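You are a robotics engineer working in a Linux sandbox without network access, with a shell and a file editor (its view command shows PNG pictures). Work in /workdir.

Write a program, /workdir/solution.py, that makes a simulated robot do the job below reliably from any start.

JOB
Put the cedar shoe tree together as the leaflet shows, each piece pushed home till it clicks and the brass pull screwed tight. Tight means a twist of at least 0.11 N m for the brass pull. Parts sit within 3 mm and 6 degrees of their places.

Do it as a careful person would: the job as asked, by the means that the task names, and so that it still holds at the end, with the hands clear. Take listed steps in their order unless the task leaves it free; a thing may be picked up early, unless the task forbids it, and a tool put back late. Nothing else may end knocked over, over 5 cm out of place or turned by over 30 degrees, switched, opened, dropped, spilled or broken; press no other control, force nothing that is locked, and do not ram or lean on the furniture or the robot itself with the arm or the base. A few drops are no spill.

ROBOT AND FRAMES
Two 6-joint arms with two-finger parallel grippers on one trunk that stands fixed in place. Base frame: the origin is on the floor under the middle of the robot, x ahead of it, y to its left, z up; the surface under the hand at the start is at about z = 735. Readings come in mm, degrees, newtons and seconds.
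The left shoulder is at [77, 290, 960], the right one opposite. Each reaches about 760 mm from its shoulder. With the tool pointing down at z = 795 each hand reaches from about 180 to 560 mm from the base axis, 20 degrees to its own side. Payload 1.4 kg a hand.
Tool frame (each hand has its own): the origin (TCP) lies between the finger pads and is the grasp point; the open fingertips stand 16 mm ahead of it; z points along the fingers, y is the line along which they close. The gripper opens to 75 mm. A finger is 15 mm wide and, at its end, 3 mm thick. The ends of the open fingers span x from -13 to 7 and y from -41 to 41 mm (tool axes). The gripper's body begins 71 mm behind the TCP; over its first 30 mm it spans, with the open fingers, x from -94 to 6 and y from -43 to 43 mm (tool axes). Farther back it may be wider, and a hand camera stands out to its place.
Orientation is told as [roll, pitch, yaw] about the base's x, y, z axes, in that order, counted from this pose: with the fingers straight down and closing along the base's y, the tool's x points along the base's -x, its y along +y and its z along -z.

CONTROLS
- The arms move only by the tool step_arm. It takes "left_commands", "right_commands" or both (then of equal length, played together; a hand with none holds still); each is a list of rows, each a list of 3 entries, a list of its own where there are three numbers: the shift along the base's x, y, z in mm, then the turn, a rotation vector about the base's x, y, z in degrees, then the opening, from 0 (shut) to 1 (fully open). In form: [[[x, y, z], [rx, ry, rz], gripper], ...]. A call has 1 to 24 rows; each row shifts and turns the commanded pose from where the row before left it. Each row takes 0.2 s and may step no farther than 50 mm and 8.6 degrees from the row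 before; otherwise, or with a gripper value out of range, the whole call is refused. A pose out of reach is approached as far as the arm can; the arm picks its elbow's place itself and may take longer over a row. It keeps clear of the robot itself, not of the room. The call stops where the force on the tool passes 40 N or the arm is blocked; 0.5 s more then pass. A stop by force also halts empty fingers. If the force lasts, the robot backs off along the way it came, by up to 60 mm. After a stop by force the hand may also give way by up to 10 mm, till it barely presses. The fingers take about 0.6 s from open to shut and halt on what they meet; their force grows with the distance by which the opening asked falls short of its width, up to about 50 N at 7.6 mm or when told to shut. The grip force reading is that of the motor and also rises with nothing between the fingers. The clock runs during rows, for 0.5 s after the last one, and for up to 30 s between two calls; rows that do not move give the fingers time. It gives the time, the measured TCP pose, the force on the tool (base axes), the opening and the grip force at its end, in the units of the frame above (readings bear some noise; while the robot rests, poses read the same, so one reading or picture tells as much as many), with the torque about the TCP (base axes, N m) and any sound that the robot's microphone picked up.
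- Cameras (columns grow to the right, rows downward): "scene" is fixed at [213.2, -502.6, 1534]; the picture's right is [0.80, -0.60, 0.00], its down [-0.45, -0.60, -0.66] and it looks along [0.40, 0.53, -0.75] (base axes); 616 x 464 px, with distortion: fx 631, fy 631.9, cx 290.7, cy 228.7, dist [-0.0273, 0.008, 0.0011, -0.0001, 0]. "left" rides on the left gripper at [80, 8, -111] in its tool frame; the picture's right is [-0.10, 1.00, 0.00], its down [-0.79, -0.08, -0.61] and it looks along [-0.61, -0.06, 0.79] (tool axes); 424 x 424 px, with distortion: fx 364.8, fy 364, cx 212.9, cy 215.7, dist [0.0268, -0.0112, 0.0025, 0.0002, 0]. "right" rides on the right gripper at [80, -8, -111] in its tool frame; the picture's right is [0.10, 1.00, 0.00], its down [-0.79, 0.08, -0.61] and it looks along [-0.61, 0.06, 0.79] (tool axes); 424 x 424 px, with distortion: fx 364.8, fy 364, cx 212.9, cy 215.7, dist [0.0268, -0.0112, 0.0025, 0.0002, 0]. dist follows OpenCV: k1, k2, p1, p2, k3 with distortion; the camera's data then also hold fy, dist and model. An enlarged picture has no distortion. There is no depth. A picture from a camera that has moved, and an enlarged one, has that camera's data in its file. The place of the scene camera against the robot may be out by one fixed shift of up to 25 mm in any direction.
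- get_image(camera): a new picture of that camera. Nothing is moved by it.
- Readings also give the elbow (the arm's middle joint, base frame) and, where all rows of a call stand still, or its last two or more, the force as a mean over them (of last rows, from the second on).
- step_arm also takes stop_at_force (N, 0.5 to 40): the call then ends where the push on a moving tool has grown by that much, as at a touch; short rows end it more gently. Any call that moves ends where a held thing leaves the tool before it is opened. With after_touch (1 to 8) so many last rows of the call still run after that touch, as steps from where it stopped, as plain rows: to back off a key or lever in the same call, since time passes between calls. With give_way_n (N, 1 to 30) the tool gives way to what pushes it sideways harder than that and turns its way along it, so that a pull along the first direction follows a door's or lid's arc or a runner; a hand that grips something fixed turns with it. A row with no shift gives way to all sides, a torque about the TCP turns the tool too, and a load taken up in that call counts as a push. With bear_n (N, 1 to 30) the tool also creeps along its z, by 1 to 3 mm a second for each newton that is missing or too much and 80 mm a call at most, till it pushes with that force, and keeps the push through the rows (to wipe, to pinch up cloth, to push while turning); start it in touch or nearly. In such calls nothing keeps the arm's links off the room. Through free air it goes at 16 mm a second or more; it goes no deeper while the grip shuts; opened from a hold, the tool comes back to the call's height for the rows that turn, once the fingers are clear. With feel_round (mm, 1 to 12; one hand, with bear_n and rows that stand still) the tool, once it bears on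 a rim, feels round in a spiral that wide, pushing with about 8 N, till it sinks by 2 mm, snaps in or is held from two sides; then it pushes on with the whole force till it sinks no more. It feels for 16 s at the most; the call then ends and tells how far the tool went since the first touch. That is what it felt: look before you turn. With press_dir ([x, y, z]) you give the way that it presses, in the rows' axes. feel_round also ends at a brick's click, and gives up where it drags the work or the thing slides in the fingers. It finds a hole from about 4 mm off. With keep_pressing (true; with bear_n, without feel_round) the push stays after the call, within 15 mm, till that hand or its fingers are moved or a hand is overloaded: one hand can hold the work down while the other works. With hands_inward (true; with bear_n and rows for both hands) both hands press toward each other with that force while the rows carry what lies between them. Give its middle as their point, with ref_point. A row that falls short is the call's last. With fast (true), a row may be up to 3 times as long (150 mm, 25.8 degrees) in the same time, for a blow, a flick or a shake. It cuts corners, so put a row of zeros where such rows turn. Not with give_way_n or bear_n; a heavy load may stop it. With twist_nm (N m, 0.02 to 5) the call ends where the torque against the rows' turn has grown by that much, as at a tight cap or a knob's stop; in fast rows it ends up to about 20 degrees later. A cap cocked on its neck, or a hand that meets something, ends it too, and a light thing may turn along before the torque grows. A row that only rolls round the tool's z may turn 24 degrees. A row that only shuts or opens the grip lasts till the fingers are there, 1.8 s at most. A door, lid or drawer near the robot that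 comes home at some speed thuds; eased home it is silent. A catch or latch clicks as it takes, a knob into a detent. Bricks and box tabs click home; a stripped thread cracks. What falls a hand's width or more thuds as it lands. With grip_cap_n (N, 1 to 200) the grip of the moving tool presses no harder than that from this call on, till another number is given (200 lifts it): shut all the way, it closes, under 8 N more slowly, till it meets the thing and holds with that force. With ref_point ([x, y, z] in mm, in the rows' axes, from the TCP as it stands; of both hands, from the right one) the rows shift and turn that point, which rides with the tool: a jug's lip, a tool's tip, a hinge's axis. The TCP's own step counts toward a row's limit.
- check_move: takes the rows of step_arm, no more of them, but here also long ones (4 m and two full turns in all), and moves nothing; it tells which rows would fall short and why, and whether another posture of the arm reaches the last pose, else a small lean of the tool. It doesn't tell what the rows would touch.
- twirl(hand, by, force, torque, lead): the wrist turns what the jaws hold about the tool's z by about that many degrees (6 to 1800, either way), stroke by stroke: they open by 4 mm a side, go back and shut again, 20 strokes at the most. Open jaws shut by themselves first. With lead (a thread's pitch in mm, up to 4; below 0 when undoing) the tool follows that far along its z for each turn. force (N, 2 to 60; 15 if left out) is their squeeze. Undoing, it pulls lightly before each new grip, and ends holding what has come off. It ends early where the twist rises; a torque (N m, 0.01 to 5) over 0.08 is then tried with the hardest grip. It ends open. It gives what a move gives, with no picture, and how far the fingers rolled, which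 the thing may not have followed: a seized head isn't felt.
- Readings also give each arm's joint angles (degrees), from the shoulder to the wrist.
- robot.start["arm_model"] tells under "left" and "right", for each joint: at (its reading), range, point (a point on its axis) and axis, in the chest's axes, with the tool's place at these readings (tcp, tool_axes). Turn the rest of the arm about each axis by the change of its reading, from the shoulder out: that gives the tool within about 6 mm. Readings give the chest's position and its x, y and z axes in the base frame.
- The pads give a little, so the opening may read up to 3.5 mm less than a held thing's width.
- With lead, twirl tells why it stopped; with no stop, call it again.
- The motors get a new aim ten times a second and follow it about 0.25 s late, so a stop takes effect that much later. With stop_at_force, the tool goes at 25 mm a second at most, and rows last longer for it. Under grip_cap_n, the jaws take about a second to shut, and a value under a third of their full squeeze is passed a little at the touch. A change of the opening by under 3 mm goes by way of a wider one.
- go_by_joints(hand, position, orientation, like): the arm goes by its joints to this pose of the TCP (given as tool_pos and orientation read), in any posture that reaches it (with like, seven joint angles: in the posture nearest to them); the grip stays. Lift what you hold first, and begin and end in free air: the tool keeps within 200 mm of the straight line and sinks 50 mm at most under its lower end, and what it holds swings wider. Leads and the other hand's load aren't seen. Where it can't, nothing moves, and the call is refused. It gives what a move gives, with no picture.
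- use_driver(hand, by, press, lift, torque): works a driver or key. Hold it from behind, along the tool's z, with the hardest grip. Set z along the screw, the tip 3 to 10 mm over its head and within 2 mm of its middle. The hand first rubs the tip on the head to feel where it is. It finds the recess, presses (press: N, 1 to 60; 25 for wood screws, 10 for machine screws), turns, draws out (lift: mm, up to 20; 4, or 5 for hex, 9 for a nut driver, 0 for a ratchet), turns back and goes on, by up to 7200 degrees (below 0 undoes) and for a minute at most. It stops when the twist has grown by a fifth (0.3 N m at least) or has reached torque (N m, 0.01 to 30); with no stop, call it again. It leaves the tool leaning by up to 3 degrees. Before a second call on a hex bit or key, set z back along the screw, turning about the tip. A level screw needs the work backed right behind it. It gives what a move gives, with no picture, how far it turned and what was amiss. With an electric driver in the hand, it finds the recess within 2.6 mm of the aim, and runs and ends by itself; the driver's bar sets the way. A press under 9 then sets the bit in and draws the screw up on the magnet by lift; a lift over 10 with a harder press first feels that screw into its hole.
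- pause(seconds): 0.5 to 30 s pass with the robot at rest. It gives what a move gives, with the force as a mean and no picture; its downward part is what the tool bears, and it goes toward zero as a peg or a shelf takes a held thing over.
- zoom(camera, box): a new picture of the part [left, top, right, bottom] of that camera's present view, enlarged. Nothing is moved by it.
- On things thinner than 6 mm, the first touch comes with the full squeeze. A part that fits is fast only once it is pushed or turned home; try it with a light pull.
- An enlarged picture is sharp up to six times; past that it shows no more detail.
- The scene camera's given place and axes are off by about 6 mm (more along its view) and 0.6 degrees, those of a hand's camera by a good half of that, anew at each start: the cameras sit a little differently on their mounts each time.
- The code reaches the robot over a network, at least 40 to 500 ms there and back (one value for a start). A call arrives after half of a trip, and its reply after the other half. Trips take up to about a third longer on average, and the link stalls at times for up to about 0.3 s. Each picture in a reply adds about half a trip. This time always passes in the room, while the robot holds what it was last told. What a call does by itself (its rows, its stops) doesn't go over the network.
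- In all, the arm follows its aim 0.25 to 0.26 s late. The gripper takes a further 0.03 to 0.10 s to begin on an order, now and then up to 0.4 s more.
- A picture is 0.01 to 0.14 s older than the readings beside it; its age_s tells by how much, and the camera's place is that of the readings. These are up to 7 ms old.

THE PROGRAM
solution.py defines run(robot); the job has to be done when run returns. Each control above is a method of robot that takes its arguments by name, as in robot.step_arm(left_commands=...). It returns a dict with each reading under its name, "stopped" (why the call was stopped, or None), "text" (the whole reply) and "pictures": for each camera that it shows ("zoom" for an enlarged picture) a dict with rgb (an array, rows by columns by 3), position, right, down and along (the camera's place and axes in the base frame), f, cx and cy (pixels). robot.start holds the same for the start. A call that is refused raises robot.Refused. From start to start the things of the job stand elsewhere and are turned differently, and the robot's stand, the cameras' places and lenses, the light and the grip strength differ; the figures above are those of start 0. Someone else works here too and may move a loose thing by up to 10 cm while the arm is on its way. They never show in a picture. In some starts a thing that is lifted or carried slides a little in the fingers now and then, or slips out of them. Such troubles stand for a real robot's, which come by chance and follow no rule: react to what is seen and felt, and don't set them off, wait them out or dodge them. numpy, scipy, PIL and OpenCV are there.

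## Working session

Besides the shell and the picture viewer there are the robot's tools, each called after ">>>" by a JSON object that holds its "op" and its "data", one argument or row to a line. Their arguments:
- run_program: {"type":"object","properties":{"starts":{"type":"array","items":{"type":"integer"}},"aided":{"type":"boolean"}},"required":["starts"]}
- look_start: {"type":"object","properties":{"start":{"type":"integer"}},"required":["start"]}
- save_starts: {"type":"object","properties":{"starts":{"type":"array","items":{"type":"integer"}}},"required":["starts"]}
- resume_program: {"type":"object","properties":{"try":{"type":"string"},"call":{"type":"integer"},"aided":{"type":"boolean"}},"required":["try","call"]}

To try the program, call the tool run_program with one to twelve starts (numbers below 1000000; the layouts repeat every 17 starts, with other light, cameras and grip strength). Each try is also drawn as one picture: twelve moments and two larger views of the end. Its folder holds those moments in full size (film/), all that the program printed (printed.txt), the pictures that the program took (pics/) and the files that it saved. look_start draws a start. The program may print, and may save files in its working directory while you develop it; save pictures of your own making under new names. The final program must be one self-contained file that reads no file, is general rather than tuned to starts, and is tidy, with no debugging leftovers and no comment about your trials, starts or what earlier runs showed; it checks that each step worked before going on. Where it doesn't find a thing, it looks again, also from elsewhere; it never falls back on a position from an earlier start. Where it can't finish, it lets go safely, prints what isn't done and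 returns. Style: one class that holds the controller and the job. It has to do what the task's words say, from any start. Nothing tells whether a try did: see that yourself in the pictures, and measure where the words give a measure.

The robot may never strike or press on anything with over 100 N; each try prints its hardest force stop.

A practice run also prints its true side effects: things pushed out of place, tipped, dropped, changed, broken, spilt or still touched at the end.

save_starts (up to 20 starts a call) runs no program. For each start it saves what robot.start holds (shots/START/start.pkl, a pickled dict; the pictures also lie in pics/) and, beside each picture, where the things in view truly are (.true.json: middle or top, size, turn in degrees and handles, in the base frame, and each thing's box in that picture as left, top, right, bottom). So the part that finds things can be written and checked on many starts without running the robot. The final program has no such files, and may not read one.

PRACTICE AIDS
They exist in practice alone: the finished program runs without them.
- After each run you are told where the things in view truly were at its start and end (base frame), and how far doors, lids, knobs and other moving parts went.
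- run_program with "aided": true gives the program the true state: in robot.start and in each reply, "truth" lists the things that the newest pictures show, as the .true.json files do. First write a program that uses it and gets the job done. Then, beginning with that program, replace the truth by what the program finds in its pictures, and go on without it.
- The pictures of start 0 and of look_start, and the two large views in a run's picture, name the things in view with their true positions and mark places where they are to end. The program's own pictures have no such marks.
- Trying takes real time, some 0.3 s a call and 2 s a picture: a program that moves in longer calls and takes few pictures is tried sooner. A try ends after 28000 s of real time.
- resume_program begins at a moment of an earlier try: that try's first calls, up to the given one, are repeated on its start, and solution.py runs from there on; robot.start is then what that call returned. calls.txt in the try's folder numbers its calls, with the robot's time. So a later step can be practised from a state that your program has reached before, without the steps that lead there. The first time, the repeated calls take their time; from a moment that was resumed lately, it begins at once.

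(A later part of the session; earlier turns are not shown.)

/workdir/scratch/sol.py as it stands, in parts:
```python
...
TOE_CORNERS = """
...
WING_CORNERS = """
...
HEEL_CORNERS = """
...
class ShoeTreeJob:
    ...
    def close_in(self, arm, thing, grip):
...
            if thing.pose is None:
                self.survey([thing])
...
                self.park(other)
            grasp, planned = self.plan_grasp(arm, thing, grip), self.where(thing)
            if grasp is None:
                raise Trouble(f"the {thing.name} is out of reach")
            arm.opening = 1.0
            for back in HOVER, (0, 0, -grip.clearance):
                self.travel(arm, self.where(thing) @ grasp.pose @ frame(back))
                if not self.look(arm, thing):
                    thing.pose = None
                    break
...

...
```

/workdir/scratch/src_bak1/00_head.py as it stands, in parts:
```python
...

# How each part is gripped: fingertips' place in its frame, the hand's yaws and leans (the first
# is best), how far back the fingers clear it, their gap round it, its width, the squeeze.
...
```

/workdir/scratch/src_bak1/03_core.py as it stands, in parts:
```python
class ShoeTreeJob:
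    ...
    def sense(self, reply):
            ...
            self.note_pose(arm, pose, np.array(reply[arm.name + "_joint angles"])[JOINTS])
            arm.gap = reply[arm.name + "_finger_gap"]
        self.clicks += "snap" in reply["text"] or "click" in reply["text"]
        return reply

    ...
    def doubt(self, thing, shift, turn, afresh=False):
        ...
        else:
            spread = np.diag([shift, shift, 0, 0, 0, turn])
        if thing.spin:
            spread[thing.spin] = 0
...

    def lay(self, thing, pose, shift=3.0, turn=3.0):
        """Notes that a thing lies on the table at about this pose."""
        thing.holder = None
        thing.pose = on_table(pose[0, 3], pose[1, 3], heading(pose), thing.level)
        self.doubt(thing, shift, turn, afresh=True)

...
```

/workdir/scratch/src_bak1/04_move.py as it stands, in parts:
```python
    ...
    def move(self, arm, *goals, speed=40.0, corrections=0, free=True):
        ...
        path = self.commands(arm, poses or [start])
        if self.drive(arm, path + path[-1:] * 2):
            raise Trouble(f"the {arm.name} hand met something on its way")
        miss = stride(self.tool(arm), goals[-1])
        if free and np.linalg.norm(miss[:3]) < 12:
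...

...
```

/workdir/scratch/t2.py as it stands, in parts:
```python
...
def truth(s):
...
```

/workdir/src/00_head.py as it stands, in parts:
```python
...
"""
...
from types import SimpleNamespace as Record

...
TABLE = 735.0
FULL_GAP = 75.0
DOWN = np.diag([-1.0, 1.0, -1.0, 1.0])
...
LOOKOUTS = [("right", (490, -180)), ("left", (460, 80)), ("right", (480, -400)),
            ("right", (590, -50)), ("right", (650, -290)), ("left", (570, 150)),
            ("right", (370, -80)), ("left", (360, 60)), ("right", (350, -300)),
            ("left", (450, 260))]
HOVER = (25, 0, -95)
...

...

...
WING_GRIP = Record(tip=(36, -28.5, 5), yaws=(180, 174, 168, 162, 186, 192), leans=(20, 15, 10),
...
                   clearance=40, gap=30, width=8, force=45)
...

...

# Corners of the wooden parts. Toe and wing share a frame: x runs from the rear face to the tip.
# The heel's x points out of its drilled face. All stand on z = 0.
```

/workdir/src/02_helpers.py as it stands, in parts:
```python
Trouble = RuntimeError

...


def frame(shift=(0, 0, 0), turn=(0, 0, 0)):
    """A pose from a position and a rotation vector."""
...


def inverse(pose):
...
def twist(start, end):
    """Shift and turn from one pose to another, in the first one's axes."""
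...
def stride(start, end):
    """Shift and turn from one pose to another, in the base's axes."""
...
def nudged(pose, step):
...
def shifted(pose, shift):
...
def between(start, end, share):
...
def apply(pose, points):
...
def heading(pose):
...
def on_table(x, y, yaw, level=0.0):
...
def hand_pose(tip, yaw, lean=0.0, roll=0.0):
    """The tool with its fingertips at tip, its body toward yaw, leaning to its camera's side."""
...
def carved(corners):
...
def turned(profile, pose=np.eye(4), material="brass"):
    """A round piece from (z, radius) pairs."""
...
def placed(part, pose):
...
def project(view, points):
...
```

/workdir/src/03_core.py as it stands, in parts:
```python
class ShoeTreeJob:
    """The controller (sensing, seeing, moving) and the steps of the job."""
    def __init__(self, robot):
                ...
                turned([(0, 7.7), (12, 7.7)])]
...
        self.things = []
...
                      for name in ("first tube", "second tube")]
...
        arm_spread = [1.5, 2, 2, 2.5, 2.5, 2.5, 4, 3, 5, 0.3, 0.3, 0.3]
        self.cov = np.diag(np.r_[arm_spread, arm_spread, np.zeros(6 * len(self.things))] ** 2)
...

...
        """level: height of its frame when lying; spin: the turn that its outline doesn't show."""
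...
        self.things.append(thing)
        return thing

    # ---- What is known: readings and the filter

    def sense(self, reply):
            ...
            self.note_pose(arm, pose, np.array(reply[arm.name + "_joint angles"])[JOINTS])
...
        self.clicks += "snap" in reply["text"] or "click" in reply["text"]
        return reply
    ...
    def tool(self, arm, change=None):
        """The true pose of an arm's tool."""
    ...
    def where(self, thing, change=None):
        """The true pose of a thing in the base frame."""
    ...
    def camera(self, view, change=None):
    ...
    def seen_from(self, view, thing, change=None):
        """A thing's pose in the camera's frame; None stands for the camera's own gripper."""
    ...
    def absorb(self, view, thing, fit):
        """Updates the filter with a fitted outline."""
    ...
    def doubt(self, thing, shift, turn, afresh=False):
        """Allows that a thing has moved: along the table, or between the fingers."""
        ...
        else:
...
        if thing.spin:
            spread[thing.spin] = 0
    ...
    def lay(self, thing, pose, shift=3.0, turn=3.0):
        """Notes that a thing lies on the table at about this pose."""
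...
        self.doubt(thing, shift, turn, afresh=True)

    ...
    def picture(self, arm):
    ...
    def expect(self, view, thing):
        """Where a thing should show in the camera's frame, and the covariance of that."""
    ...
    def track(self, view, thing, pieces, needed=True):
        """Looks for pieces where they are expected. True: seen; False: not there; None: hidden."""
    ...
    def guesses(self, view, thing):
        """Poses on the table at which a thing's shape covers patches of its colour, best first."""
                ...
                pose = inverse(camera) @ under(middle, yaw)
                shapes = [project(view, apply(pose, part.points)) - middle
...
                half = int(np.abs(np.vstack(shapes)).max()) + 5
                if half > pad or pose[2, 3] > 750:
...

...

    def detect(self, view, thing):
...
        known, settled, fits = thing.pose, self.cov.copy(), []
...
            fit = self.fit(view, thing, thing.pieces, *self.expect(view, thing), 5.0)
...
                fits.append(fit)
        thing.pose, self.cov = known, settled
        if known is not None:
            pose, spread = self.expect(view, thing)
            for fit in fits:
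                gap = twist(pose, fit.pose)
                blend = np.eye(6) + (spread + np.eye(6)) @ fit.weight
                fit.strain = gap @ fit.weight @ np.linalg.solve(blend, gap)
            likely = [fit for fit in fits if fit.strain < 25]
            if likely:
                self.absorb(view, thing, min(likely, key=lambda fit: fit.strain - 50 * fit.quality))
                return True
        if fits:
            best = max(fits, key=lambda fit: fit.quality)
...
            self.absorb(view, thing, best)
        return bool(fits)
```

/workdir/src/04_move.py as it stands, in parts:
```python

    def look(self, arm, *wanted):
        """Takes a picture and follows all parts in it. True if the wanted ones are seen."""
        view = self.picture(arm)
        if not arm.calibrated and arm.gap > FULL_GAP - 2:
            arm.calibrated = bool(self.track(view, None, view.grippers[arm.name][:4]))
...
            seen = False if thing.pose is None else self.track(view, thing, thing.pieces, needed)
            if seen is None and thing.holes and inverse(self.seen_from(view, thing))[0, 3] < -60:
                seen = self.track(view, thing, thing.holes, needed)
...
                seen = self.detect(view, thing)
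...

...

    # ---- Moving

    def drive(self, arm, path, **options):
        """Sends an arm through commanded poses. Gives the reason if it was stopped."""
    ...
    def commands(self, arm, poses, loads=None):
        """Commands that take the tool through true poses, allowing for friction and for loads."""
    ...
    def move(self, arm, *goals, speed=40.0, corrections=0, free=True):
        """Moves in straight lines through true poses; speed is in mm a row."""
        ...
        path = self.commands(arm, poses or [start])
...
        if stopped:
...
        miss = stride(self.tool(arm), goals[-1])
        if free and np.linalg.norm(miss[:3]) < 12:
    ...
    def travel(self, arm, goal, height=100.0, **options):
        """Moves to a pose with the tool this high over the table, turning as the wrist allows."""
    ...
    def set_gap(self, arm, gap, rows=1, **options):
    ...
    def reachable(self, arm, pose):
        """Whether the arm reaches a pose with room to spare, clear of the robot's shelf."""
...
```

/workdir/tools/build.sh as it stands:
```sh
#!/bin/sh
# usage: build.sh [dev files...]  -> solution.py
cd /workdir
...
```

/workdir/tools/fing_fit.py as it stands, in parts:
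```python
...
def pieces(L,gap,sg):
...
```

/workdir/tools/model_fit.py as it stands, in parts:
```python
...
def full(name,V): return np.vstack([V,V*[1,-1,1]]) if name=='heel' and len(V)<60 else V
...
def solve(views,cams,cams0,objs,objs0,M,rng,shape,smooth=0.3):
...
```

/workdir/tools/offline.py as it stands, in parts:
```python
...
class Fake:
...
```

```bash
cd /workdir; cp -r src scratch/src_bak1; python3 - <<'E'
p='src/00_head.py'; s=open(p).read()
a=s.index("# How each part is gripped"); b=s.index("# Corners of the wooden parts")
s=s[:a]+'''CARRY_HEIGHT = 75.0

# Where the parts belong in the toe's frame, and how deep a tube sits in a block.
WING_SEAT = (0, -0.8, 0)
TUBE_SEATS = [(-35.5, 1, 14), (-35.5, 1, 36)]
HEEL_SEAT = (-68.5, -2.2, 0)
PULL_SEAT = (-90.5, -2.2, 50)
SOCKET = 20.0
TIGHT = 0.24  # N m as read: the 0.11 asked for, plus the joints' friction and noise

# How a part is gripped: fingertips' place in its frame, the hand's yaws and leans (the first is
# best), its largest roll, turns of the part that leave its shape alone, how far back the fingers
# clear it, their gap round it, its width, the squeeze.
TOE_GRIP = Record(tip=(37, 11.5, 6), yaws=(180, 174, 186), leans=(22, 16, 10), roll=24, turns=[0],
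                  clearance=55, gap=75, width=51, force=40)
PAIR_GRIP = Record(tip=(5, -5, 6), yaws=[180], leans=(20, 14, 26), roll=4, turns=[0],
                   clearance=60, gap=75, width=68, force=40)
WING_GRIP = Record(tip=(36, -28.5, 5), yaws=(180, 174, 168, 162, 186, 192), leans=(20, 15, 10),
                   roll=20, turns=[0], clearance=55, gap=40, width=24, force=35)
TUBE_GRIP = Record(tip=(-8, 0, -8), yaws=(0, 6, -6), leans=(20, 16), roll=24, turns=(0, 180),
                   clearance=40, gap=30, width=8, force=45)
HEEL_GRIP = Record(tip=(-22, 0, 8), yaws=(0, 6, -6, 12, -12), leans=(16, 12, 8), roll=20,
                   turns=[0], clearance=60, gap=72, width=52, force=40)
FETCH_GRIP = Record(tip=(2, 0, 9), yaws=[0], leans=(30, 35), roll=0, turns=(0, 20, -20, 40, -40),
                    clearance=45, gap=46, width=24, force=35)
SCREW_GRIP = Record(tip=(0, 0, 8), yaws=[0], leans=[0], roll=0, turns=(-30, -60, 0, -90),
                    clearance=45, gap=46, width=24, force=35)
# The parted fingertips, just above the toe's front, before they hold it down.
STEADY_GRIP = Record(tip=(90, 0, 31), yaws=(180, 170, 190), leans=(38, 34), roll=0, turns=[0],
                     clearance=50, gap=26)

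# What a piece of work needs round a part: free areas (x from, x to, y from, y to) and hand poses
# within reach (arm, fingertips, yaw, lean).
WING_WORK = Record(areas=[(-25, 120, -74, 44)],
                   poses=[("right", (36, -52, 13), 180, 20), ("right", (42, -66, 5), 180, 20),
                          ("right", (5, -5, 6), 180, 20), ("right", (37, 11.5, 6), 180, 22)])
REAR_WORK = Record(areas=[(-10, 120, -46, 42), (-195, 0, -20, 20), (-175, -60, -44, 40)],
                   poses=[("right", (90, 0, 23), 180, 38), ("right", (5, -5, 6), 180, 20),
                          ("left", (-135, 1, 75), 0, 20), ("left", (-43, 1, 6), 0, 20),
                          ("left", (-135, -2, 8), 0, 16), ("left", (-90, -2, 58), 10, 0),
                          ("left", (-90, -2, 100), 60, 0), ("left", (-90, -2, 58), 110, 0)])
HANDOVER = Record(areas=[(-35, 35, -35, 35)],
                  poses=[("right", (2, 0, 9), 20, 30), ("left", (0, 0, 8), -30, 0),
                         ("left", (-22, 12, 103), -30, 0)])
# The part of the tube rest that lies under one tube.
BED = [[x, y, 0] for x in range(-44, 45, 11) for y in (-17, 0, 17)]

'''+s[b:]
s=s.replace("HOVER = (25, 0, -95)\n\nCARRY","HOVER = (25, 0, -95)\nCARRY")
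open(p,'w').write(s)

p='src/03_core.py'; s=open(p).read()
a=s.index("        self.things = []"); b=s.index("        arm_spread =")
s=s[:a]+'''        stud = turned([(50, 3), (60.5, 3), (62, 1.8)], frame((-22, 0, 0)))
        self.things = []
        self.toe = self.make_thing("toe block", [carved(TOE_CORNERS)], TOE_GRIP)
        self.toe.holes = [turned([(-0.2, 4.8), (0, 4.8)], frame((0, y, z + 0.6)) @ along_x, "hole")
                          for _, y, z in TUBE_SEATS]
        self.wing = self.make_thing("side wing", [carved(WING_CORNERS)], WING_GRIP)
        self.heel = self.make_thing("heel block", [carved(HEEL_CORNERS), stud], HEEL_GRIP)
        self.tubes = [self.make_thing(name, tube, TUBE_GRIP, 18.0, 3, range(-180, 0, 6))
                      for name in ("first tube", "second tube")]
        self.pull = self.make_thing("brass pull", pull, SCREW_GRIP, 0.0, 5, [0])
        self.beds = {}
'''+s[b:]
a=s.index("    def make_thing("); b=s.index("    # ---- What is known")
s=s[:a]+'''    def make_thing(self, name, pieces, grip, level=0.0, spin=None, yaws=range(0, 360, 12)):
        """level: height of its frame when lying; spin: the turn that its outline doesn't show."""
        thing = Record(name=name, pieces=pieces, grip=grip, level=level, spin=spin, yaws=yaws,
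                       pose=None, holder=None, askew=False, seen=None, holes=[],
                       slot=24 + 6 * len(self.things), middle=pieces[0].points.mean(0))
        self.things.append(thing)
        return thing

'''+s[b:]
s=s.replace("""            spread = np.diag([shift, shift, 0, 0, 0, turn])
""","""            rise, tilt = thing.askew * np.minimum([shift, turn], 5.0)
            spread = np.diag([shift, shift, rise, tilt, tilt, turn])
""")
s=s.replace('''        thing.holder = None
        thing.pose = on_table(pose[0, 3], pose[1, 3], heading(pose), thing.level)
''','''        yaw = heading(pose) if len(thing.yaws) > 1 else 0.0
        thing.holder, thing.pose = None, on_table(pose[0, 3], pose[1, 3], yaw, thing.level)
''')
a=s.index("    def detect(self")
s=s[:a]+'''    def slips(self, thing):
        """Poses to which a held thing may have slid down or swung round in the fingers."""
        down = -self.tool(thing.holder)[2, :3] * [1, 0, 1]
        return [frame(down * drop, (0, swing, 0)) @ thing.pose
                for drop in (0, 10, 20) for swing in (0, -15, 15, -30, 30)]

    def detect(self, view, thing):
        """Looks for a thing anywhere in this picture: on the table, or between the fingers."""
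        known, settled, fits = thing.pose, self.cov.copy(), []
        for pose in self.slips(thing) if thing.holder else self.guesses(view, thing):
            thing.pose = pose
            self.doubt(thing, 6.0, 8.0, afresh=True)
            fit = self.fit(view, thing, thing.pieces, *self.expect(view, thing), 5.0)
            if fit.quality > 0.75 and (fit.count > 25 if thing.holder else fit.shown > 0.55):
                fit.guess = pose
                fits.append(fit)
        thing.pose, self.cov = known, settled
        if known is not None:
            pose, spread = self.expect(view, thing)
            for fit in fits:
                gap = twist(pose, fit.pose)
                blend = np.eye(6) + (spread + np.eye(6)) @ fit.weight
                fit.strain = gap @ fit.weight @ np.linalg.solve(blend, gap)
            likely = [fit for fit in fits if fit.strain < 25]
            if likely:
                self.absorb(view, thing, min(likely, key=lambda fit: fit.strain - 50 * fit.quality))
                return True
        if fits:
            best = max(fits, key=lambda fit: fit.quality)
            thing.pose = best.guess
            self.doubt(thing, 8.0 if thing.holder else 50.0, 15.0, afresh=True)
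            self.absorb(view, thing, best)
        return bool(fits)
'''
s=s.replace("""                shapes = [project(view, apply(pose, part.points)) - middle
                          for part in thing.pieces[:2]]
""","""                shapes = [project(view, apply(pose, part.points)) - middle
                          for part in thing.pieces[:2] if part.material == material]
""")
open(p,'w').write(s)

p='src/04_move.py'; s=open(p).read()
a=s.index("    def look(self"); b=s.index("    # ---- Moving")
s=s[:a]+'''    def look(self, arm, *wanted):
        """Takes a picture and follows all parts in it. True if the wanted ones are seen."""
        view = self.picture(arm)
        if not arm.calibrated and arm.gap > FULL_GAP - 2:
            arm.calibrated = bool(self.track(view, None, view.grippers[arm.name][:4]))
        for thing in sorted(self.things, key=lambda thing: thing.holder is not arm):
            needed = among(thing, wanted)
            seen = False if thing.pose is None else self.track(view, thing, thing.pieces, needed)
            if seen is None and thing.holes and inverse(self.seen_from(view, thing))[0, 3] < -60:
                seen = self.track(view, thing, thing.holes, needed)
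            if seen is False and (needed or (thing.pose is not None and not thing.holder)):
                seen = self.detect(view, thing)
            if seen and thing.level > 10 and not thing.holder:
                self.beds[thing.name] = apply(thing.pose, BED)
            thing.seen = seen
        return all(thing.seen for thing in wanted)

    def see(self, arm, *wanted):
        """Makes sure, with a second picture if need be, that these things are in sight."""
        if not (self.look(arm, *wanted) or self.look(arm, *wanted)):
            missing = next(thing for thing in wanted if not thing.seen)
            raise Trouble(f"the {missing.name} is not where it should be")

'''+s[b:]
s=s.replace('''        if self.drive(arm, path + path[-1:] * 2):
            raise Trouble(f"the {arm.name} hand met something on its way")
''','''        stopped = self.drive(arm, path + path[-1:] * 2)
        if stopped:
            raise Trouble(stopped)
''')
open(p,'w').write(s)
p='src/02_helpers.py'; s=open(p).read()
s=s.replace('''def frame(shift''','''def among(thing, things):
    return any(thing is other for other in things)


def frame(shift''',1)
open(p,'w').write(s)
E
cat > src/05_job.py <<'E'

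    # ---- Finding and handling parts

    def lookout(self, arm, spot, height=340.0):
        """A pose from which the arm's camera sees a spot on the table above the fingertips."""
        toward = np.subtract(spot, arm.points[0, :2])
        bearing = np.degrees(np.arctan2(toward[1], toward[0]))
        back = max(np.linalg.norm(toward) - 190, 130)
        lean = np.degrees(np.arctan2(back, height)) - 24
        over = frame((*spot, TABLE + height), (0, 0, bearing))
        return over @ frame((-back, 0, 0), (0, -lean, 0)) @ DOWN @ frame((-80, 0, 111))

    def park(self, arm):
        goal = hand_pose((300, np.sign(arm.points[0, 1]) * 300, TABLE + 190), 0, 5)
        if np.linalg.norm(stride(self.tool(arm), goal)) > 30:
            self.travel(arm, goal, height=170)

    def survey(self, wanted):
        """Looks over the table, from one place after another, till these things are found."""
        for name, spot in LOOKOUTS:
            arm, other = self.arms if name == "left" else self.arms[::-1]
            found = all(thing.pose is not None for thing in wanted)
            if (found and arm.calibrated) or any(thing.holder is arm for thing in self.things):
                continue
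            if abs(other.read[1, 3]) < 200:
                self.park(other)
            arm.opening = 1.0
            self.travel(arm, self.lookout(arm, spot), height=170)
            self.look(arm, *wanted)
        for thing in wanted:
            if thing.pose is None:
                raise Trouble(f"the {thing.name} is not to be found")

    def plan_grasp(self, arm, thing, grip):
        """The reachable grasp nearest to the wanted one, or None: a turn of the thing's frame,
        the tool's pose in the thing's frame, and that pose squared up in the turned frame."""
        options = [(lean, roll, yaw, turn) for lean in grip.leans for yaw in grip.yaws
                   for roll in range(-grip.roll, grip.roll + 1, 4) for turn in grip.turns]
        options.sort(key=lambda o: abs(o[0] - grip.leans[0]) + 1.5 * abs(o[1])
                     + abs(o[2] - grip.yaws[0]) + abs(o[3] - grip.turns[0]) / 12)
        floor = TABLE + 0.5 - self.where(thing)[2, 3]
        tip = (*grip.tip[:2], max(grip.tip[2], floor))
        for lean, roll, yaw, turn in options:
            turn, grasp = frame(turn=(0, 0, turn)), hand_pose(tip, yaw, lean, roll)
            pose = self.where(thing) @ turn @ grasp
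            if self.reachable(arm, pose) and self.reachable(arm, pose @ frame(HOVER)):
                return Record(turn=turn, pose=turn @ grasp,
                              square=hand_pose(tip, grip.yaws[0], lean))
        return None

    def close_in(self, arm, thing, grip):
        """Finds a thing and brings the open fingers round it, following it if it is moved."""
        for _ in range(5):
            if thing.pose is None:
                self.survey([thing])
            self.park(self.left if arm is self.right else self.right, unless_busy=True)
            grasp, planned = self.plan_grasp(arm, thing, grip), self.where(thing)
            if grasp is None:
                raise Trouble(f"the {thing.name} is out of reach")
            arm.opening = 1.0
            for back in HOVER, (0, 0, -grip.clearance):
                self.travel(arm, self.where(thing) @ grasp.pose @ frame(back))
                if not self.look(arm, thing):
                    thing.pose = None
                    break
                moved = twist(planned, self.where(thing))
                if np.linalg.norm(moved[:3]) > 30 or abs(moved[5]) > 10:
                    break
            else:
                arm.opening = grip.gap / FULL_GAP
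                goal = self.where(thing) @ grasp.pose
                self.move(arm, goal @ frame((0, 0, 5 - grip.clearance)))
                self.move(arm, goal, speed=15, corrections=2)
                return grasp
        raise Trouble(f"the {thing.name} could not be kept in sight")

    def pick(self, arm, thing, grip=None):
        """Grips a thing and sees how it sits in the fingers."""
        grip = grip or thing.grip
        grasp = self.close_in(arm, thing, grip)
        lying = self.where(thing)
        self.set_gap(arm, 0, grip_cap_n=grip.force)
        if abs(arm.gap - grip.width) < 5:
            miss = twist(lying @ grasp.turn @ grasp.square, self.tool(arm)) * [1, 0, 1, 0, 1, 0]
            thing.holder, thing.pose = arm, inverse(nudged(grasp.square, miss))
            thing.gripped = thing.pose
            self.doubt(thing, 1.0, 1.5, afresh=True)
            if self.look(arm, thing) or self.look(arm, thing):
                return
        self.lay(thing, lying, 10.0, 10.0)
        self.withdraw(arm, grip.gap)
        raise Trouble(f"the {thing.name} could not be gripped")

    def bring(self, thing, pose, **options):
        """Moves a held thing straight to a pose."""
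        self.move(thing.holder, pose @ inverse(thing.pose), **options)

    def carry(self, thing, pose):
        """Lifts a held thing over all others and carries it above a pose, keeping to the robot's
        side of the table; then sees whether it has slid in the fingers."""
        start, level = self.where(thing), max(TABLE + CARRY_HEIGHT, pose[2, 3] + 25)
        first, last = [shifted(end, (0, 0, level - end[2, 3])) for end in (start, pose)]
        corner = between(first, last, 0.5)
        corner[:2, 3] = (last[0, 3], first[1, 3]) if last[0, 3] < first[0, 3] else corner[:2, 3]
        route = [stop @ inverse(thing.pose) for stop in (first, corner, last)]
        self.move(thing.holder, *route, speed=30)
        self.see(thing.holder, thing)

    def put_down(self, thing, pose):
        arm = thing.holder
        self.carry(thing, pose)
        self.bring(thing, shifted(pose, (0, 0, 10)), speed=20)
        self.see(arm, thing)
        self.bring(thing, shifted(pose, (0, 0, -2)), speed=5, free=False)
        self.lay(thing, self.where(thing))
        self.withdraw(arm, arm.gap + 16)
        self.see(arm, thing)

    def withdraw(self, arm, gap):
        """Opens the fingers, draws them back along their length and opens them wide."""
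        self.set_gap(arm, gap, rows=2)
        self.move(arm, self.tool(arm) @ frame((0, 0, -60)), speed=15)
        arm.opening = 1.0
        self.move(arm, self.tool(arm) @ frame((25, 0, -35)))

    # ---- Room to work

    def obstacles(self, *apart_from):
        """Points on all that is known to stand on the table."""
        points = list(self.beds.values()) + [np.full((1, 3), 1e4)]
        for thing in self.things:
            if thing.pose is not None and not thing.holder and not among(thing, apart_from):
                for part in thing.pieces:
                    middle = part.points.mean(0)
                    points += [apply(thing.pose, middle + (part.points[::2] - middle) * share)
                               for share in (1.0, 0.6, 0.2)]
        return np.vstack(points)

    def room(self, pose, works, points):
        """How far the areas that these works need round a pose stay from the points."""
        x, y, _ = apply(inverse(pose), points).T
        return min(np.maximum(np.maximum(x0 - x, x - x1), np.maximum(y0 - y, y - y1)).min()
                   for work in works for x0, x1, y0, y1 in work.areas)

    def within_reach(self, pose, works):
        return all(self.reachable(getattr(self, name), pose @ hand_pose(tip, yaw, lean))
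                   for work in works for name, tip, yaw, lean in work.poses)

    def find_site(self, thing, works, best, swings=(0,)):
        """The free place for these works nearest to the best x, y and heading, or None."""
        points, sites = self.obstacles(thing), []
        for x in range(240, 490, 8):
            for y in range(-280, 61, 20):
                for swing in swings:
                    pose = on_table(x, y, best[2] + swing, thing.level)
                    room = self.room(pose, works, points)
                    cost = 0.2 * abs(x - best[0]) + 0.06 * abs(y - best[1]) + 0.3 * abs(swing)
                    if room > 10:
                        sites.append((cost - min(room, 25), pose))
        sites.sort(key=lambda site: site[0])
        return next((pose for cost, pose in sites
                     if cost < 15 and self.within_reach(pose, works)), None)

    def staged(self, part, work):
        """Whether the toe lies where there is room and reach to fit this part."""
        toe = self.where(self.toe)
        return (self.room(toe, [work], self.obstacles(self.toe, part)) > 0
                and self.within_reach(toe, [work]))

    def stage(self, part, work):
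        """Moves the toe, if need be, to a place for this work; best to one for all that follows."""
        if self.staged(part, work):
            return
        self.pick(self.right, self.toe)
        for works in [work, REAR_WORK], [work]:
            site = self.find_site(self.toe, works, (304, -80, -90), (0, -8, 8, -16, 16))
            if site is not None:
                return self.put_down(self.toe, site)
        raise Trouble("there is no room to work")
E
cat > src/06_steps.py <<'E'

    # ---- The job

    def misfit(self, thing, seat):
        """How far a thing is from its seat in the toe's frame."""
        return twist(self.where(self.toe) @ frame(seat), self.where(thing))

    def seat_pose(self, seat, offset=(0, 0, 0)):
        return self.where(self.toe) @ frame(np.add(seat, offset))

    def attach(self, thing, seat):
        """Notes that a thing has become part of the toe."""
        self.toe.pieces = self.toe.pieces + [placed(part, frame(seat)) for part in thing.pieces]
        self.things = [other for other in self.things if other is not thing]

    def wing_on_pins(self, out):
        miss = self.misfit(self.wing, WING_SEAT)
        return abs(miss[0]) < 3 and -out < miss[1] < 3 and abs(miss[5]) < 5

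    def offer_wing(self):
        """Stands the wing just before the tips of its pins."""
        arm, toe, wing = self.right, self.toe, self.wing
        self.pick(arm, wing)
        self.carry(wing, self.seat_pose(WING_SEAT, (0, -24, 0)))
        for offset in (0, -26, 45), (0, -23, 8), (0, -16.5, 2.5):
            before = self.where(toe)
            self.bring(wing, self.seat_pose(WING_SEAT, offset), speed=12, corrections=2)
            self.see(arm, wing, toe)
            if np.linalg.norm(twist(before, self.where(toe))) > 15:
                raise Trouble("the toe block has been moved")
        self.bring(wing, self.seat_pose(WING_SEAT, (0, -16.5, 1.5)), speed=8, corrections=3)
        self.bring(wing, self.seat_pose(WING_SEAT, (0, -16.5, -1)), speed=8, free=False)
        self.lay(wing, self.where(wing))
        self.set_gap(arm, arm.gap + 6, rows=3)
        self.move(arm, shifted(self.tool(arm), (0, 0, 55)), speed=12)
        self.see(arm, wing, toe)

    def slide_wing(self):
        """Slides the wing onto its pins with the side of the shut fingers."""
        arm = self.right
        arm.opening = 0.0

        def beside(y, z):
            return self.where(self.toe) @ hand_pose((42, y, z), 180, 20)

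        self.move(arm, beside(-66, 55), beside(-66, 5), speed=12, corrections=1)
        for y in -51, -45, -42:
            self.move(arm, beside(y, 5), speed=2, free=False)
            self.doubt(self.wing, 4.0, 2.0)
            self.doubt(self.toe, 2.0, 2.0)
            self.look(arm, self.wing, self.toe)
            if self.wing_on_pins(3):
                break
        self.move(arm, beside(-54, 5), beside(-54, 60), speed=15)

    def fit_wing(self):
        arm, toe, wing = self.right, self.toe, self.wing
        if not self.wing_on_pins(6):
            self.stage(wing, WING_WORK)
            self.offer_wing()
            if not self.wing_on_pins(22):
                raise Trouble("the side wing does not face its pins")
            self.slide_wing()
            if not self.wing_on_pins(6):
                raise Trouble("the side wing does not go onto its pins")
        clicks = self.clicks
        self.close_in(arm, toe, PAIR_GRIP)
        for force in 12, 30, 50:
            if self.clicks == clicks:
                self.set_gap(arm, 0, rows=3, grip_cap_n=force)
        self.doubt(toe, 2.0, 2.0)
        self.doubt(wing, 2.0, 2.0)
        self.withdraw(arm, FULL_GAP)
        self.see(arm, toe, wing)
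        if not (self.clicks > self.fitted and self.wing_on_pins(3)):
            raise Trouble("the side wing does not click")
        self.attach(wing, WING_SEAT)
        toe.grip = PAIR_GRIP

    def steady(self):
        """Holds the toe down on the table with the right hand's fingertips."""
        arm, before = self.right, self.where(self.toe)
        grasp = self.close_in(arm, self.toe, STEADY_GRIP)
        toe = self.where(self.toe)
        goal = shifted(toe @ grasp.pose, (0, 0, -8))
        loads = [(toe[:3, :3] @ [-0.12, 0, -1] * force, apply(goal, (0, 0, 12)))
                 for force in (0, 1, 4, 8, 13, 13, 13)]
        self.drive(arm, self.commands(arm, [goal] * len(loads), loads))
        self.doubt(self.toe, 1.5, 1.0)
        if np.linalg.norm(twist(before, toe)) > 30:
            raise Trouble("the toe block has been moved")

    def let_toe_go(self):
        self.move(self.right, shifted(self.tool(self.right), (0, 0, 45)), speed=15)
        self.doubt(self.toe, 1.5, 1.0)
        self.park(self.right)

    def thrust(self, thing, seat, ahead, force):
        """Moves a held thing on along its line and pushes. Gives how far it has yet to go."""
        arm = thing.holder
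        goal = self.seat_pose(seat, (self.misfit(thing, seat)[0] + ahead, 0, 0.3))
        load = goal[:3, 0] * force, apply(goal, thing.middle * [0, 1, 1])
        path = self.commands(arm, [goal @ inverse(thing.pose)], [load])
        stopped = self.drive(arm, [between(arm.command, path[0], 0.5)] + path * 3)
        if stopped:
            raise Trouble(stopped)
        return -self.misfit(thing, seat)[0]

    def push_home(self, thing, seat):
        """Pushes harder wherever the thing sticks. True once it has clicked in its seat."""
        force, clicks, short = 0.0, self.clicks, -self.misfit(thing, seat)[0]
        while self.clicks == clicks and short > -8 and force < (5 if short > 12 else 11):
            before, short = short, self.thrust(thing, seat, 4.0, force)
            if self.clicks == clicks and before - short < 1.5:
                force += 1.5
        if self.clicks > clicks:
            short = self.thrust(thing, seat, 0.0, min(force + 3, 8))
        self.thrust(thing, seat, 0.0, 0.0)
        return self.clicks > clicks and short < 6

    def fit_from_behind(self, thing, seat):
        """Pushes a tube or the heel home while the other hand holds the toe."""
        arm, toe = self.left, self.toe
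        self.stage(thing, REAR_WORK)
        self.pick(arm, thing)
        self.carry(thing, self.seat_pose(seat, (-SOCKET - 45, 0, 0)))
        self.steady()
        for lift in 0.5, -1.0, 2.0:
            for back, height in (22, 3.0), (5, lift):
                goal = self.seat_pose(seat, (-SOCKET - back, 0, height))
                self.bring(thing, goal, speed=12, corrections=1 + (back < 10))
                self.see(arm, thing, *[toe] * (back > 10))
            if self.push_home(thing, seat):
                self.attach(thing, seat)
                self.withdraw(arm, arm.gap + 16)
                self.let_toe_go()
                return
            self.bring(thing, self.seat_pose(seat, (-SOCKET - 10, 0, 0.5)), speed=4, free=False)
            self.doubt(toe, 3.0, 2.0)
        raise Trouble(f"the {thing.name} does not go home")

    def over_stud(self, height, yaw):
        """A pose on the stud's axis, this high above the heel."""
        return frame(self.seat_pose(PULL_SEAT, (0, 0, height))[:3, 3], (0, 0, yaw))

    def pull_height(self):
        """Sees how high the pull, standing free on the stud, is above the heel."""
        arm, pull = self.left, self.pull
        pull.holder, pull.pose = None, self.over_stud(3, 0)
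        self.doubt(pull, 3.0, 0.0, afresh=True)
        self.doubt(self.toe, 1.0, 1.0)
        self.see(arm, self.toe, pull)
        middle = apply(pull.pose, pull.middle)
        ray = middle - self.camera(Record(arm=arm))[:3, 3]
        off_axis = middle[:2] - self.over_stud(0, 0)[:2, 3]
        return 3 - ray[2] * (off_axis @ ray[:2]) / (ray[:2] @ ray[:2])

    def swing(self, first, last, height, press=0.0, **options):
        """Turns the left hand about the stud, its fingertips this high above the heel."""
        arm = self.left
        yaws = np.linspace(first, last, 2 + int(abs(last - first) / 8))[1:]
        poses = [self.over_stud(height, yaw) @ hand_pose((0, 0, 0), 0) for yaw in yaws]
        loads = [(np.array([0, 0, -press * (2 < count < len(poses))]), pose[:3, 3])
                 for count, pose in enumerate(poses, 1)]
        path = self.commands(arm, poses, loads)
        return self.drive(arm, path + path[-1:] * 2, **options)

    def start_pull(self, first, last):
        """Sets the pull on the stud and gives it its first turn."""
        arm, pull = self.left, self.pull
        if self.plan_grasp(arm, pull, SCREW_GRIP) is None:
            self.pick(self.right, pull, FETCH_GRIP)
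            site = self.find_site(pull, [HANDOVER], (400, 0, 0))
            if site is None:
                raise Trouble("there is no room to hand the pull over")
            self.put_down(pull, site @ frame(turn=(0, 0, 20)))
        self.pick(arm, pull)
        self.carry(pull, self.over_stud(12, first))
        self.steady()
        for _ in range(3):
            for height in 26, 16:
                self.bring(pull, self.over_stud(height, first), speed=10, corrections=2)
                self.see(arm, pull, self.toe)
            self.bring(pull, self.over_stud(13.5, first), speed=5, corrections=3)
            self.bring(pull, self.over_stud(3, first), speed=2, free=False)
            self.see(arm, pull, self.toe)
            miss = self.misfit(pull, PULL_SEAT)
            if miss[2] < 8 and np.hypot(*miss[:2]) < 2.5:
                tips = apply(self.tool(arm), (0, 0, 16))[2] - self.over_stud(0, 0)[2, 3]
                self.swing(first, last, tips, press=2.0)
                return
        raise Trouble("the brass pull does not go onto its stud")

    def tighten(self, first):
        """Turns the pull on in small steps. True once the twist shows that it is tight."""
        arm, twists = self.left, [0.0]
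        for yaw in np.arange(first, first - 45, -3.0):
            self.swing(yaw, yaw - 3, 9)
            twists.append(arm.twist)
            if min(twists[-2:]) > TIGHT:
                return True
        return np.mean(twists[-4:]) > 0.8 * TIGHT

    def fit_pull(self):
        arm, pull = self.left, self.pull
        self.stage(pull, REAR_WORK)
        yaws = [yaw for yaw in range(-120, 51, 10)
                if self.reachable(arm, self.over_stud(9, yaw) @ hand_pose((0, 0, 0), 0))]
        first, last = max(yaws), min(yaws)
        self.start_pull(first, last)
        seated = False
        for _ in range(45):
            self.set_gap(arm, 35)
            self.swing(heading(self.tool(arm) @ DOWN), first, 9)
            height = self.pull_height()
            self.swing(first, first, 9)
            self.set_gap(arm, 0, grip_cap_n=45 if seated else 20)
            if not seated:
                seated = bool(self.swing(first, last, 9, press=1.5 * (height > 4), twist_nm=0.1))
            elif self.tighten(first):
                break
            else:
                seated = False
        else:
            raise Trouble("the brass pull does not come tight")
        self.withdraw(arm, 40)
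        if self.pull_height() > 3:
            raise Trouble("the brass pull is tight but not down")
        self.attach(pull, PULL_SEAT)
        self.let_toe_go()

    def recover(self):
        """Frees both hands after a mishap and takes them out of the way."""
        for thing in self.things:
            arm = thing.holder
            if arm and arm.gap < thing.grip.width - 6:
                thing.holder = thing.pose = None
        for arm in self.arms[::-1]:
            held = [thing for thing in self.things if thing.holder is arm]
            for thing in held:
                self.set_aside(thing)
            if self.tool(arm)[2, 3] < TABLE + 110:
                self.withdraw(arm, arm.gap + 10)
            self.park(arm)
        for thing in self.things:
            if thing.pose is not None and thing.seen is False:
                thing.pose = None

    def set_aside(self, thing):
        raise Trouble("todo")

    def run(self):
        steps = [(self.wing, self.fit_wing)]
        steps += [(tube, partial(self.fit_from_behind, tube, seat))
                  for tube, seat in zip(self.tubes, TUBE_SEATS)]
        steps += [(self.heel, partial(self.fit_from_behind, self.heel, HEEL_SEAT)),
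                  (self.pull, self.fit_pull)]
        self.survey(self.things)
        for part, step in steps:
            self.fitted = self.clicks
            for _ in range(4):
                try:
                    self.survey([self.toe, part])
                    step()
                    break
                except Trouble as trouble:
                    print(f"Trouble with the {part.name}: {trouble}.")
                    self.recover()
            else:
                return
        self.park(self.left)
E
python3 - <<'E'
p='/workdir/src/05_job.py'; s=open(p).read()
s=s.replace('''            self.park(self.left if arm is self.right else self.right, unless_busy=True)
''','''            other = self.left if arm is self.right else self.right
            if not any(part.holder is other for part in self.things):
                self.park(other)
''')
s=s.replace("            thing.gripped = thing.pose\n","")
open(p,'w').write(s)
p='/workdir/src/03_core.py'; s=open(p).read()
s=s.replace('''            arm.gap = reply[arm.name + "_finger_gap"]
''','''            arm.gap, arm.twist = reply[arm.name + "_finger_gap"], reply[arm.name + "_ft_torque"][2]
''')
open(p,'w').write(s)
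p='/workdir/src/00_head.py'; s=open(p).read()
s=s.replace("from types import","from functools import partial\nfrom types import")
open(p,'w').write(s)
E
sed -i 's#src/05_job.py#src/05_job.py src/06_steps.py#' tools/build.sh
cat > scratch/t13.py <<'E'
__import__('sys').path.insert(0,'tools'); __import__('sys').path.insert(0,'scratch')
import io,contextlib
with contextlib.redirect_stdout(io.StringIO()): from t2 import *
for s in range(17):
    P=truth(s); j=ShoeTreeJob(Fake(pickle.load(open(f'shots/{s}/start.pkl','rb'))))
    j.toe.pose,j.wing.pose,j.heel.pose,j.pull.pose=P['toe'],P['wing'],P['heel'],on_table(*P['pull'][:2,3],0)
    for t,y in zip(j.tubes,(20,-20)):
        R=P['rest']; R=R if heading(R)<0 else R@frame(turn=(0,0,180)); t.pose=R@frame((0,y,18)); j.beds[t.name]=apply(t.pose,BED)
    t0=time.time(); f=lambda p:None if p is None else (int(p[0,3]),int(p[1,3]),round(heading(p)))
    g=lambda a,t,gr:(lambda G:None if G is None else np.round(twist(G.square,inverse(G.turn)@G.pose)[3:]).astype(int).tolist()+[round(heading(G.turn))])(j.plan_grasp(a,t,gr))
    print(s,'toe',g(j.right,j.toe,TOE_GRIP),'wing',g(j.right,j.wing,WING_GRIP),'tubes',[g(j.left,t,TUBE_GRIP) for t in j.tubes],'heel',g(j.left,j.heel,HEEL_GRIP),'pull',g(j.right,j.pull,FETCH_GRIP),g(j.left,j.pull,SCREW_GRIP))
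    sw=(0,-8,8,-16,16); here=j.staged(j.wing,WING_WORK)
    a=j.find_site(j.toe,[WING_WORK,REAR_WORK],(304,-80,-90),sw); b=c=None
    if a is None: b=j.find_site(j.toe,[WING_WORK],(304,-80,-90),sw); j.wing.pose=None; c=j.find_site(j.toe,[REAR_WORK],(304,-80,-90),sw)
    site=a if a is not None else c
    h=None
    if site is not None:
        j.toe.pose=site; j.attach(j.wing,WING_SEAT); j.attach(j.heel,HEEL_SEAT); [j.attach(t,q) for t,q in zip(j.tubes,TUBE_SEATS)]; h=j.find_site(j.pull,[HANDOVER],(400,0,0))
        yaws=[yaw for yaw in range(-120,51,10) if j.reachable(j.left,j.over_stud(9,yaw)@hand_pose((0,0,0),0))]
    print('     in place',here,'both',f(a),'wing',f(b),'rear',f(c),'handover',f(h),(min(yaws),max(yaws),len(yaws)),round(time.time()-t0,1))
E
python3 scratch/t13.py
```

```text
0 toe [0, 0, 0, 0] wing [0, 0, 0, 0] tubes [[0, 0, 0, 0], [0, 0, 0, 0]] heel [-4, 0, 1, 0] pull [0, 0, 0, 40] None
     in place True both (296, -80, -90) wing None rear None handover (368, -60, 0) (-120, 50, 18) 1.3
1 toe [0, 0, 0, 0] wing [0, 0, 0, 0] tubes [[0, 0, 0, 0], [0, 0, 0, 0]] heel [0, 0, 0, 0] pull [0, 0, 0, 0] None
     in place True both None wing (304, -120, -90) rear (264, -100, -82) handover (472, 40, 0) (-100, 50, 16) 1.7
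2 toe [0, 0, 0, 0] wing [0, 0, 0, 0] tubes [[0, 0, 0, 0], [0, 0, 0, 0]] heel [0, 0, 0, 0] pull [0, 0, 0, 0] None
     in place True both (304, -80, -90) wing None rear None handover (400, 40, 0) (-120, 50, 18) 0.2
3 toe [0, 0, 0, 0] wing [0, 0, 0, 0] tubes [[0, 0, 0, 0], [0, 0, 0, 0]] heel [0, 0, 0, 0] pull [0, 0, 0, 40] None
     in place False both (304, -100, -90) wing None rear None handover (400, 0, 0) (-120, 50, 18) 0.2
4 toe [0, 0, 0, 0] wing [0, 0, 0, 0] tubes [[-4, 0, 1, 0], [0, 0, 0, 0]] heel [0, 0, 0, 0] pull [0, 0, 0, 0] None
     in place True both (304, -80, -90) wing None rear None handover (400, 0, 0) (-120, 50, 18) 0.2
5 toe [0, 0, 0, 0] wing [0, 0, 0, 0] tubes [[0, 0, 0, 0], [0, 0, 0, 0]] heel [0, 0, 0, 0] pull [0, 0, 0, 0] None
     in place True both (304, -120, -74) wing None rear None handover (480, 60, 0) (-120, 50, 18) 1.0
6 toe [0, 0, 0, 0] wing [2, 0, 6, 0] tubes [[0, 0, 0, 0], [0, 0, 0, 0]] heel [0, 0, 0, 0] pull [0, 0, 0, 0] None
     in place True both (304, -120, -82) wing None rear None handover (400, 0, 0) (-120, 50, 18) 0.3
7 toe [4, 0, -1, 0] wing [4, 0, 11, 0] tubes [[0, 0, 0, 0], [0, 0, 0, 0]] heel [-2, 0, -6, 0] pull [0, 0, 0, 0] None
     in place False both (304, -80, -90) wing None rear None handover None (-120, 50, 18) 1.5
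8 toe [4, 0, -1, 0] wing [2, 0, 6, 0] tubes [[-15, 0, 5, 0], [-8, 0, 3, 0]] heel [-8, 0, 2, 0] pull [0, 0, 0, 0] None
     in place False both (304, -80, -90) wing None rear None handover (400, 0, 0) (-120, 50, 18) 0.8
9 toe [0, 0, 0, 0] wing [0, 0, 0, 0] tubes [[0, 0, 0, 0], [0, 0, 0, 0]] heel [0, 0, 0, 0] pull None [0, 0, 0, 0]
     in place True both (304, 40, -90) wing None rear None handover (400, -40, 0) (-120, 50, 18) 0.5
10 toe [0, 0, 0, 0] wing [0, 0, 0, 0] tubes [[0, 0, 0, 0], [0, 0, 0, 0]] heel [0, 0, 0, 0] pull [0, 0, 0, 0] None
     in place True both None wing (312, -180, -82) rear (256, -160, -82) handover (400, 60, 0) (-90, 50, 15) 0.8
11 toe [4, 0, -1, 0] wing [0, 0, 0, 0] tubes [[0, 0, 0, 0], [0, 0, 0, 0]] heel [0, 0, 0, 0] pull [0, 0, 0, 0] None
     in place False both (304, -80, -90) wing None rear None handover (392, 0, 0) (-120, 50, 18) 0.2
12 toe [0, 0, 0, 0] wing [0, 0, 0, 0] tubes [[0, 0, 0, 0], [0, 0, 0, 0]] heel [0, 0, 0, 0] pull [0, 0, 0, 40] None
     in place True both (304, -80, -90) wing None rear None handover (400, 0, 0) (-120, 50, 18) 0.2
13 toe [0, 0, 0, 0] wing [2, 0, 6, 0] tubes [[-4, 0, 1, 0], [0, 0, 0, 0]] heel [0, 0, 0, 0] pull [0, 0, 0, 0] None
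     in place True both (304, -80, -90) wing None rear None handover (400, 0, 0) (-120, 50, 18) 0.3
14 toe [0, 0, 0, 0] wing [0, 0, 0, 0] tubes [[0, 0, 0, 0], [0, 0, 0, 0]] heel [0, 0, 0, 0] pull [0, 0, 0, 0] None
     in place True both (296, -80, -90) wing None rear None handover None (-120, 50, 18) 1.5
15 toe [0, 0, 0, 0] wing [0, 0, 0, 0] tubes [[0, 0, 0, 0], [0, 0, 0, 0]] heel [-9, 0, -4, 0] pull [0, 0, 0, 0] None
     in place False both None wing (312, -140, -90) rear (256, -80, -82) handover (456, 20, 0) (-90, 50, 15) 1.2
16 toe [0, 0, 0, 0] wing [2, 0, 6, 0] tubes [[0, 0, 0, 0], [0, 0, 0, 0]] heel [0, 0, 0, 0] pull [0, 0, 0, 0] None
     in place True both (304, -100, -74) wing None rear None handover (480, 60, 0) (-120, 50, 18) 0.5
```

```bash
cd /workdir; ls; ls src tools scratch | head -120; wc -l src/*; cat tools/build.sh
```

```text
pics
runs
scratch
shots
solution.py
src
start0
tools
scratch:
a.png
b.png
col.py
fing0.py
fit1.pkl
fit2.pkl
fit3.pkl
kin1.py
kp.py
sc_a.png
sc_b.png
sol.py
src_bak1
step1.py
t1.py
t10.py
t11.py
t12.py
t13.py
t2.py
t3.py
t4.py
t5.py
t6.py
t7.py
t8.py
t9.py

src:
00_head.py
02_helpers.py
03_core.py
04_move.py
05_job.py
06_steps.py
dev.py
shapes.txt
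x1.py
x10.py
x11.py
x12.py
x13.py
x2.py
x3.py
x4.py
x5.py
x6.py
x7.py
x8.py
x9.py
xlib.py

tools:
build.sh
e1.py
e2.py
e3.py
e4.py
export_shapes.py
fing_fit.py
lag.py
lib0.py
model_fit.py
model_fit2.py
model_fit3.py
mont.py
offline.py
show.sh
   88 src/00_head.py
  217 src/02_helpers.py
  352 src/03_core.py
  120 src/04_move.py
  180 src/05_job.py
  271 src/06_steps.py
   95 src/dev.py
   34 src/shapes.txt
    8 src/x1.py
   13 src/x10.py
   19 src/x11.py
   27 src/x12.py
   32 src/x13.py
   24 src/x2.py
   18 src/x3.py
   20 src/x4.py
   18 src/x5.py
   34 src/x6.py
   21 src/x7.py
   58 src/x8.py
   17 src/x9.py
   33 src/xlib.py
 1699 total
#!/bin/sh
# usage: build.sh [dev files...]  -> solution.py
cd /workdir
cat src/00_head.py src/shapes.txt src/02_helpers.py src/03_core.py src/04_move.py src/05_job.py src/06_steps.py "$@" > ${OUT:-solution.py}
```

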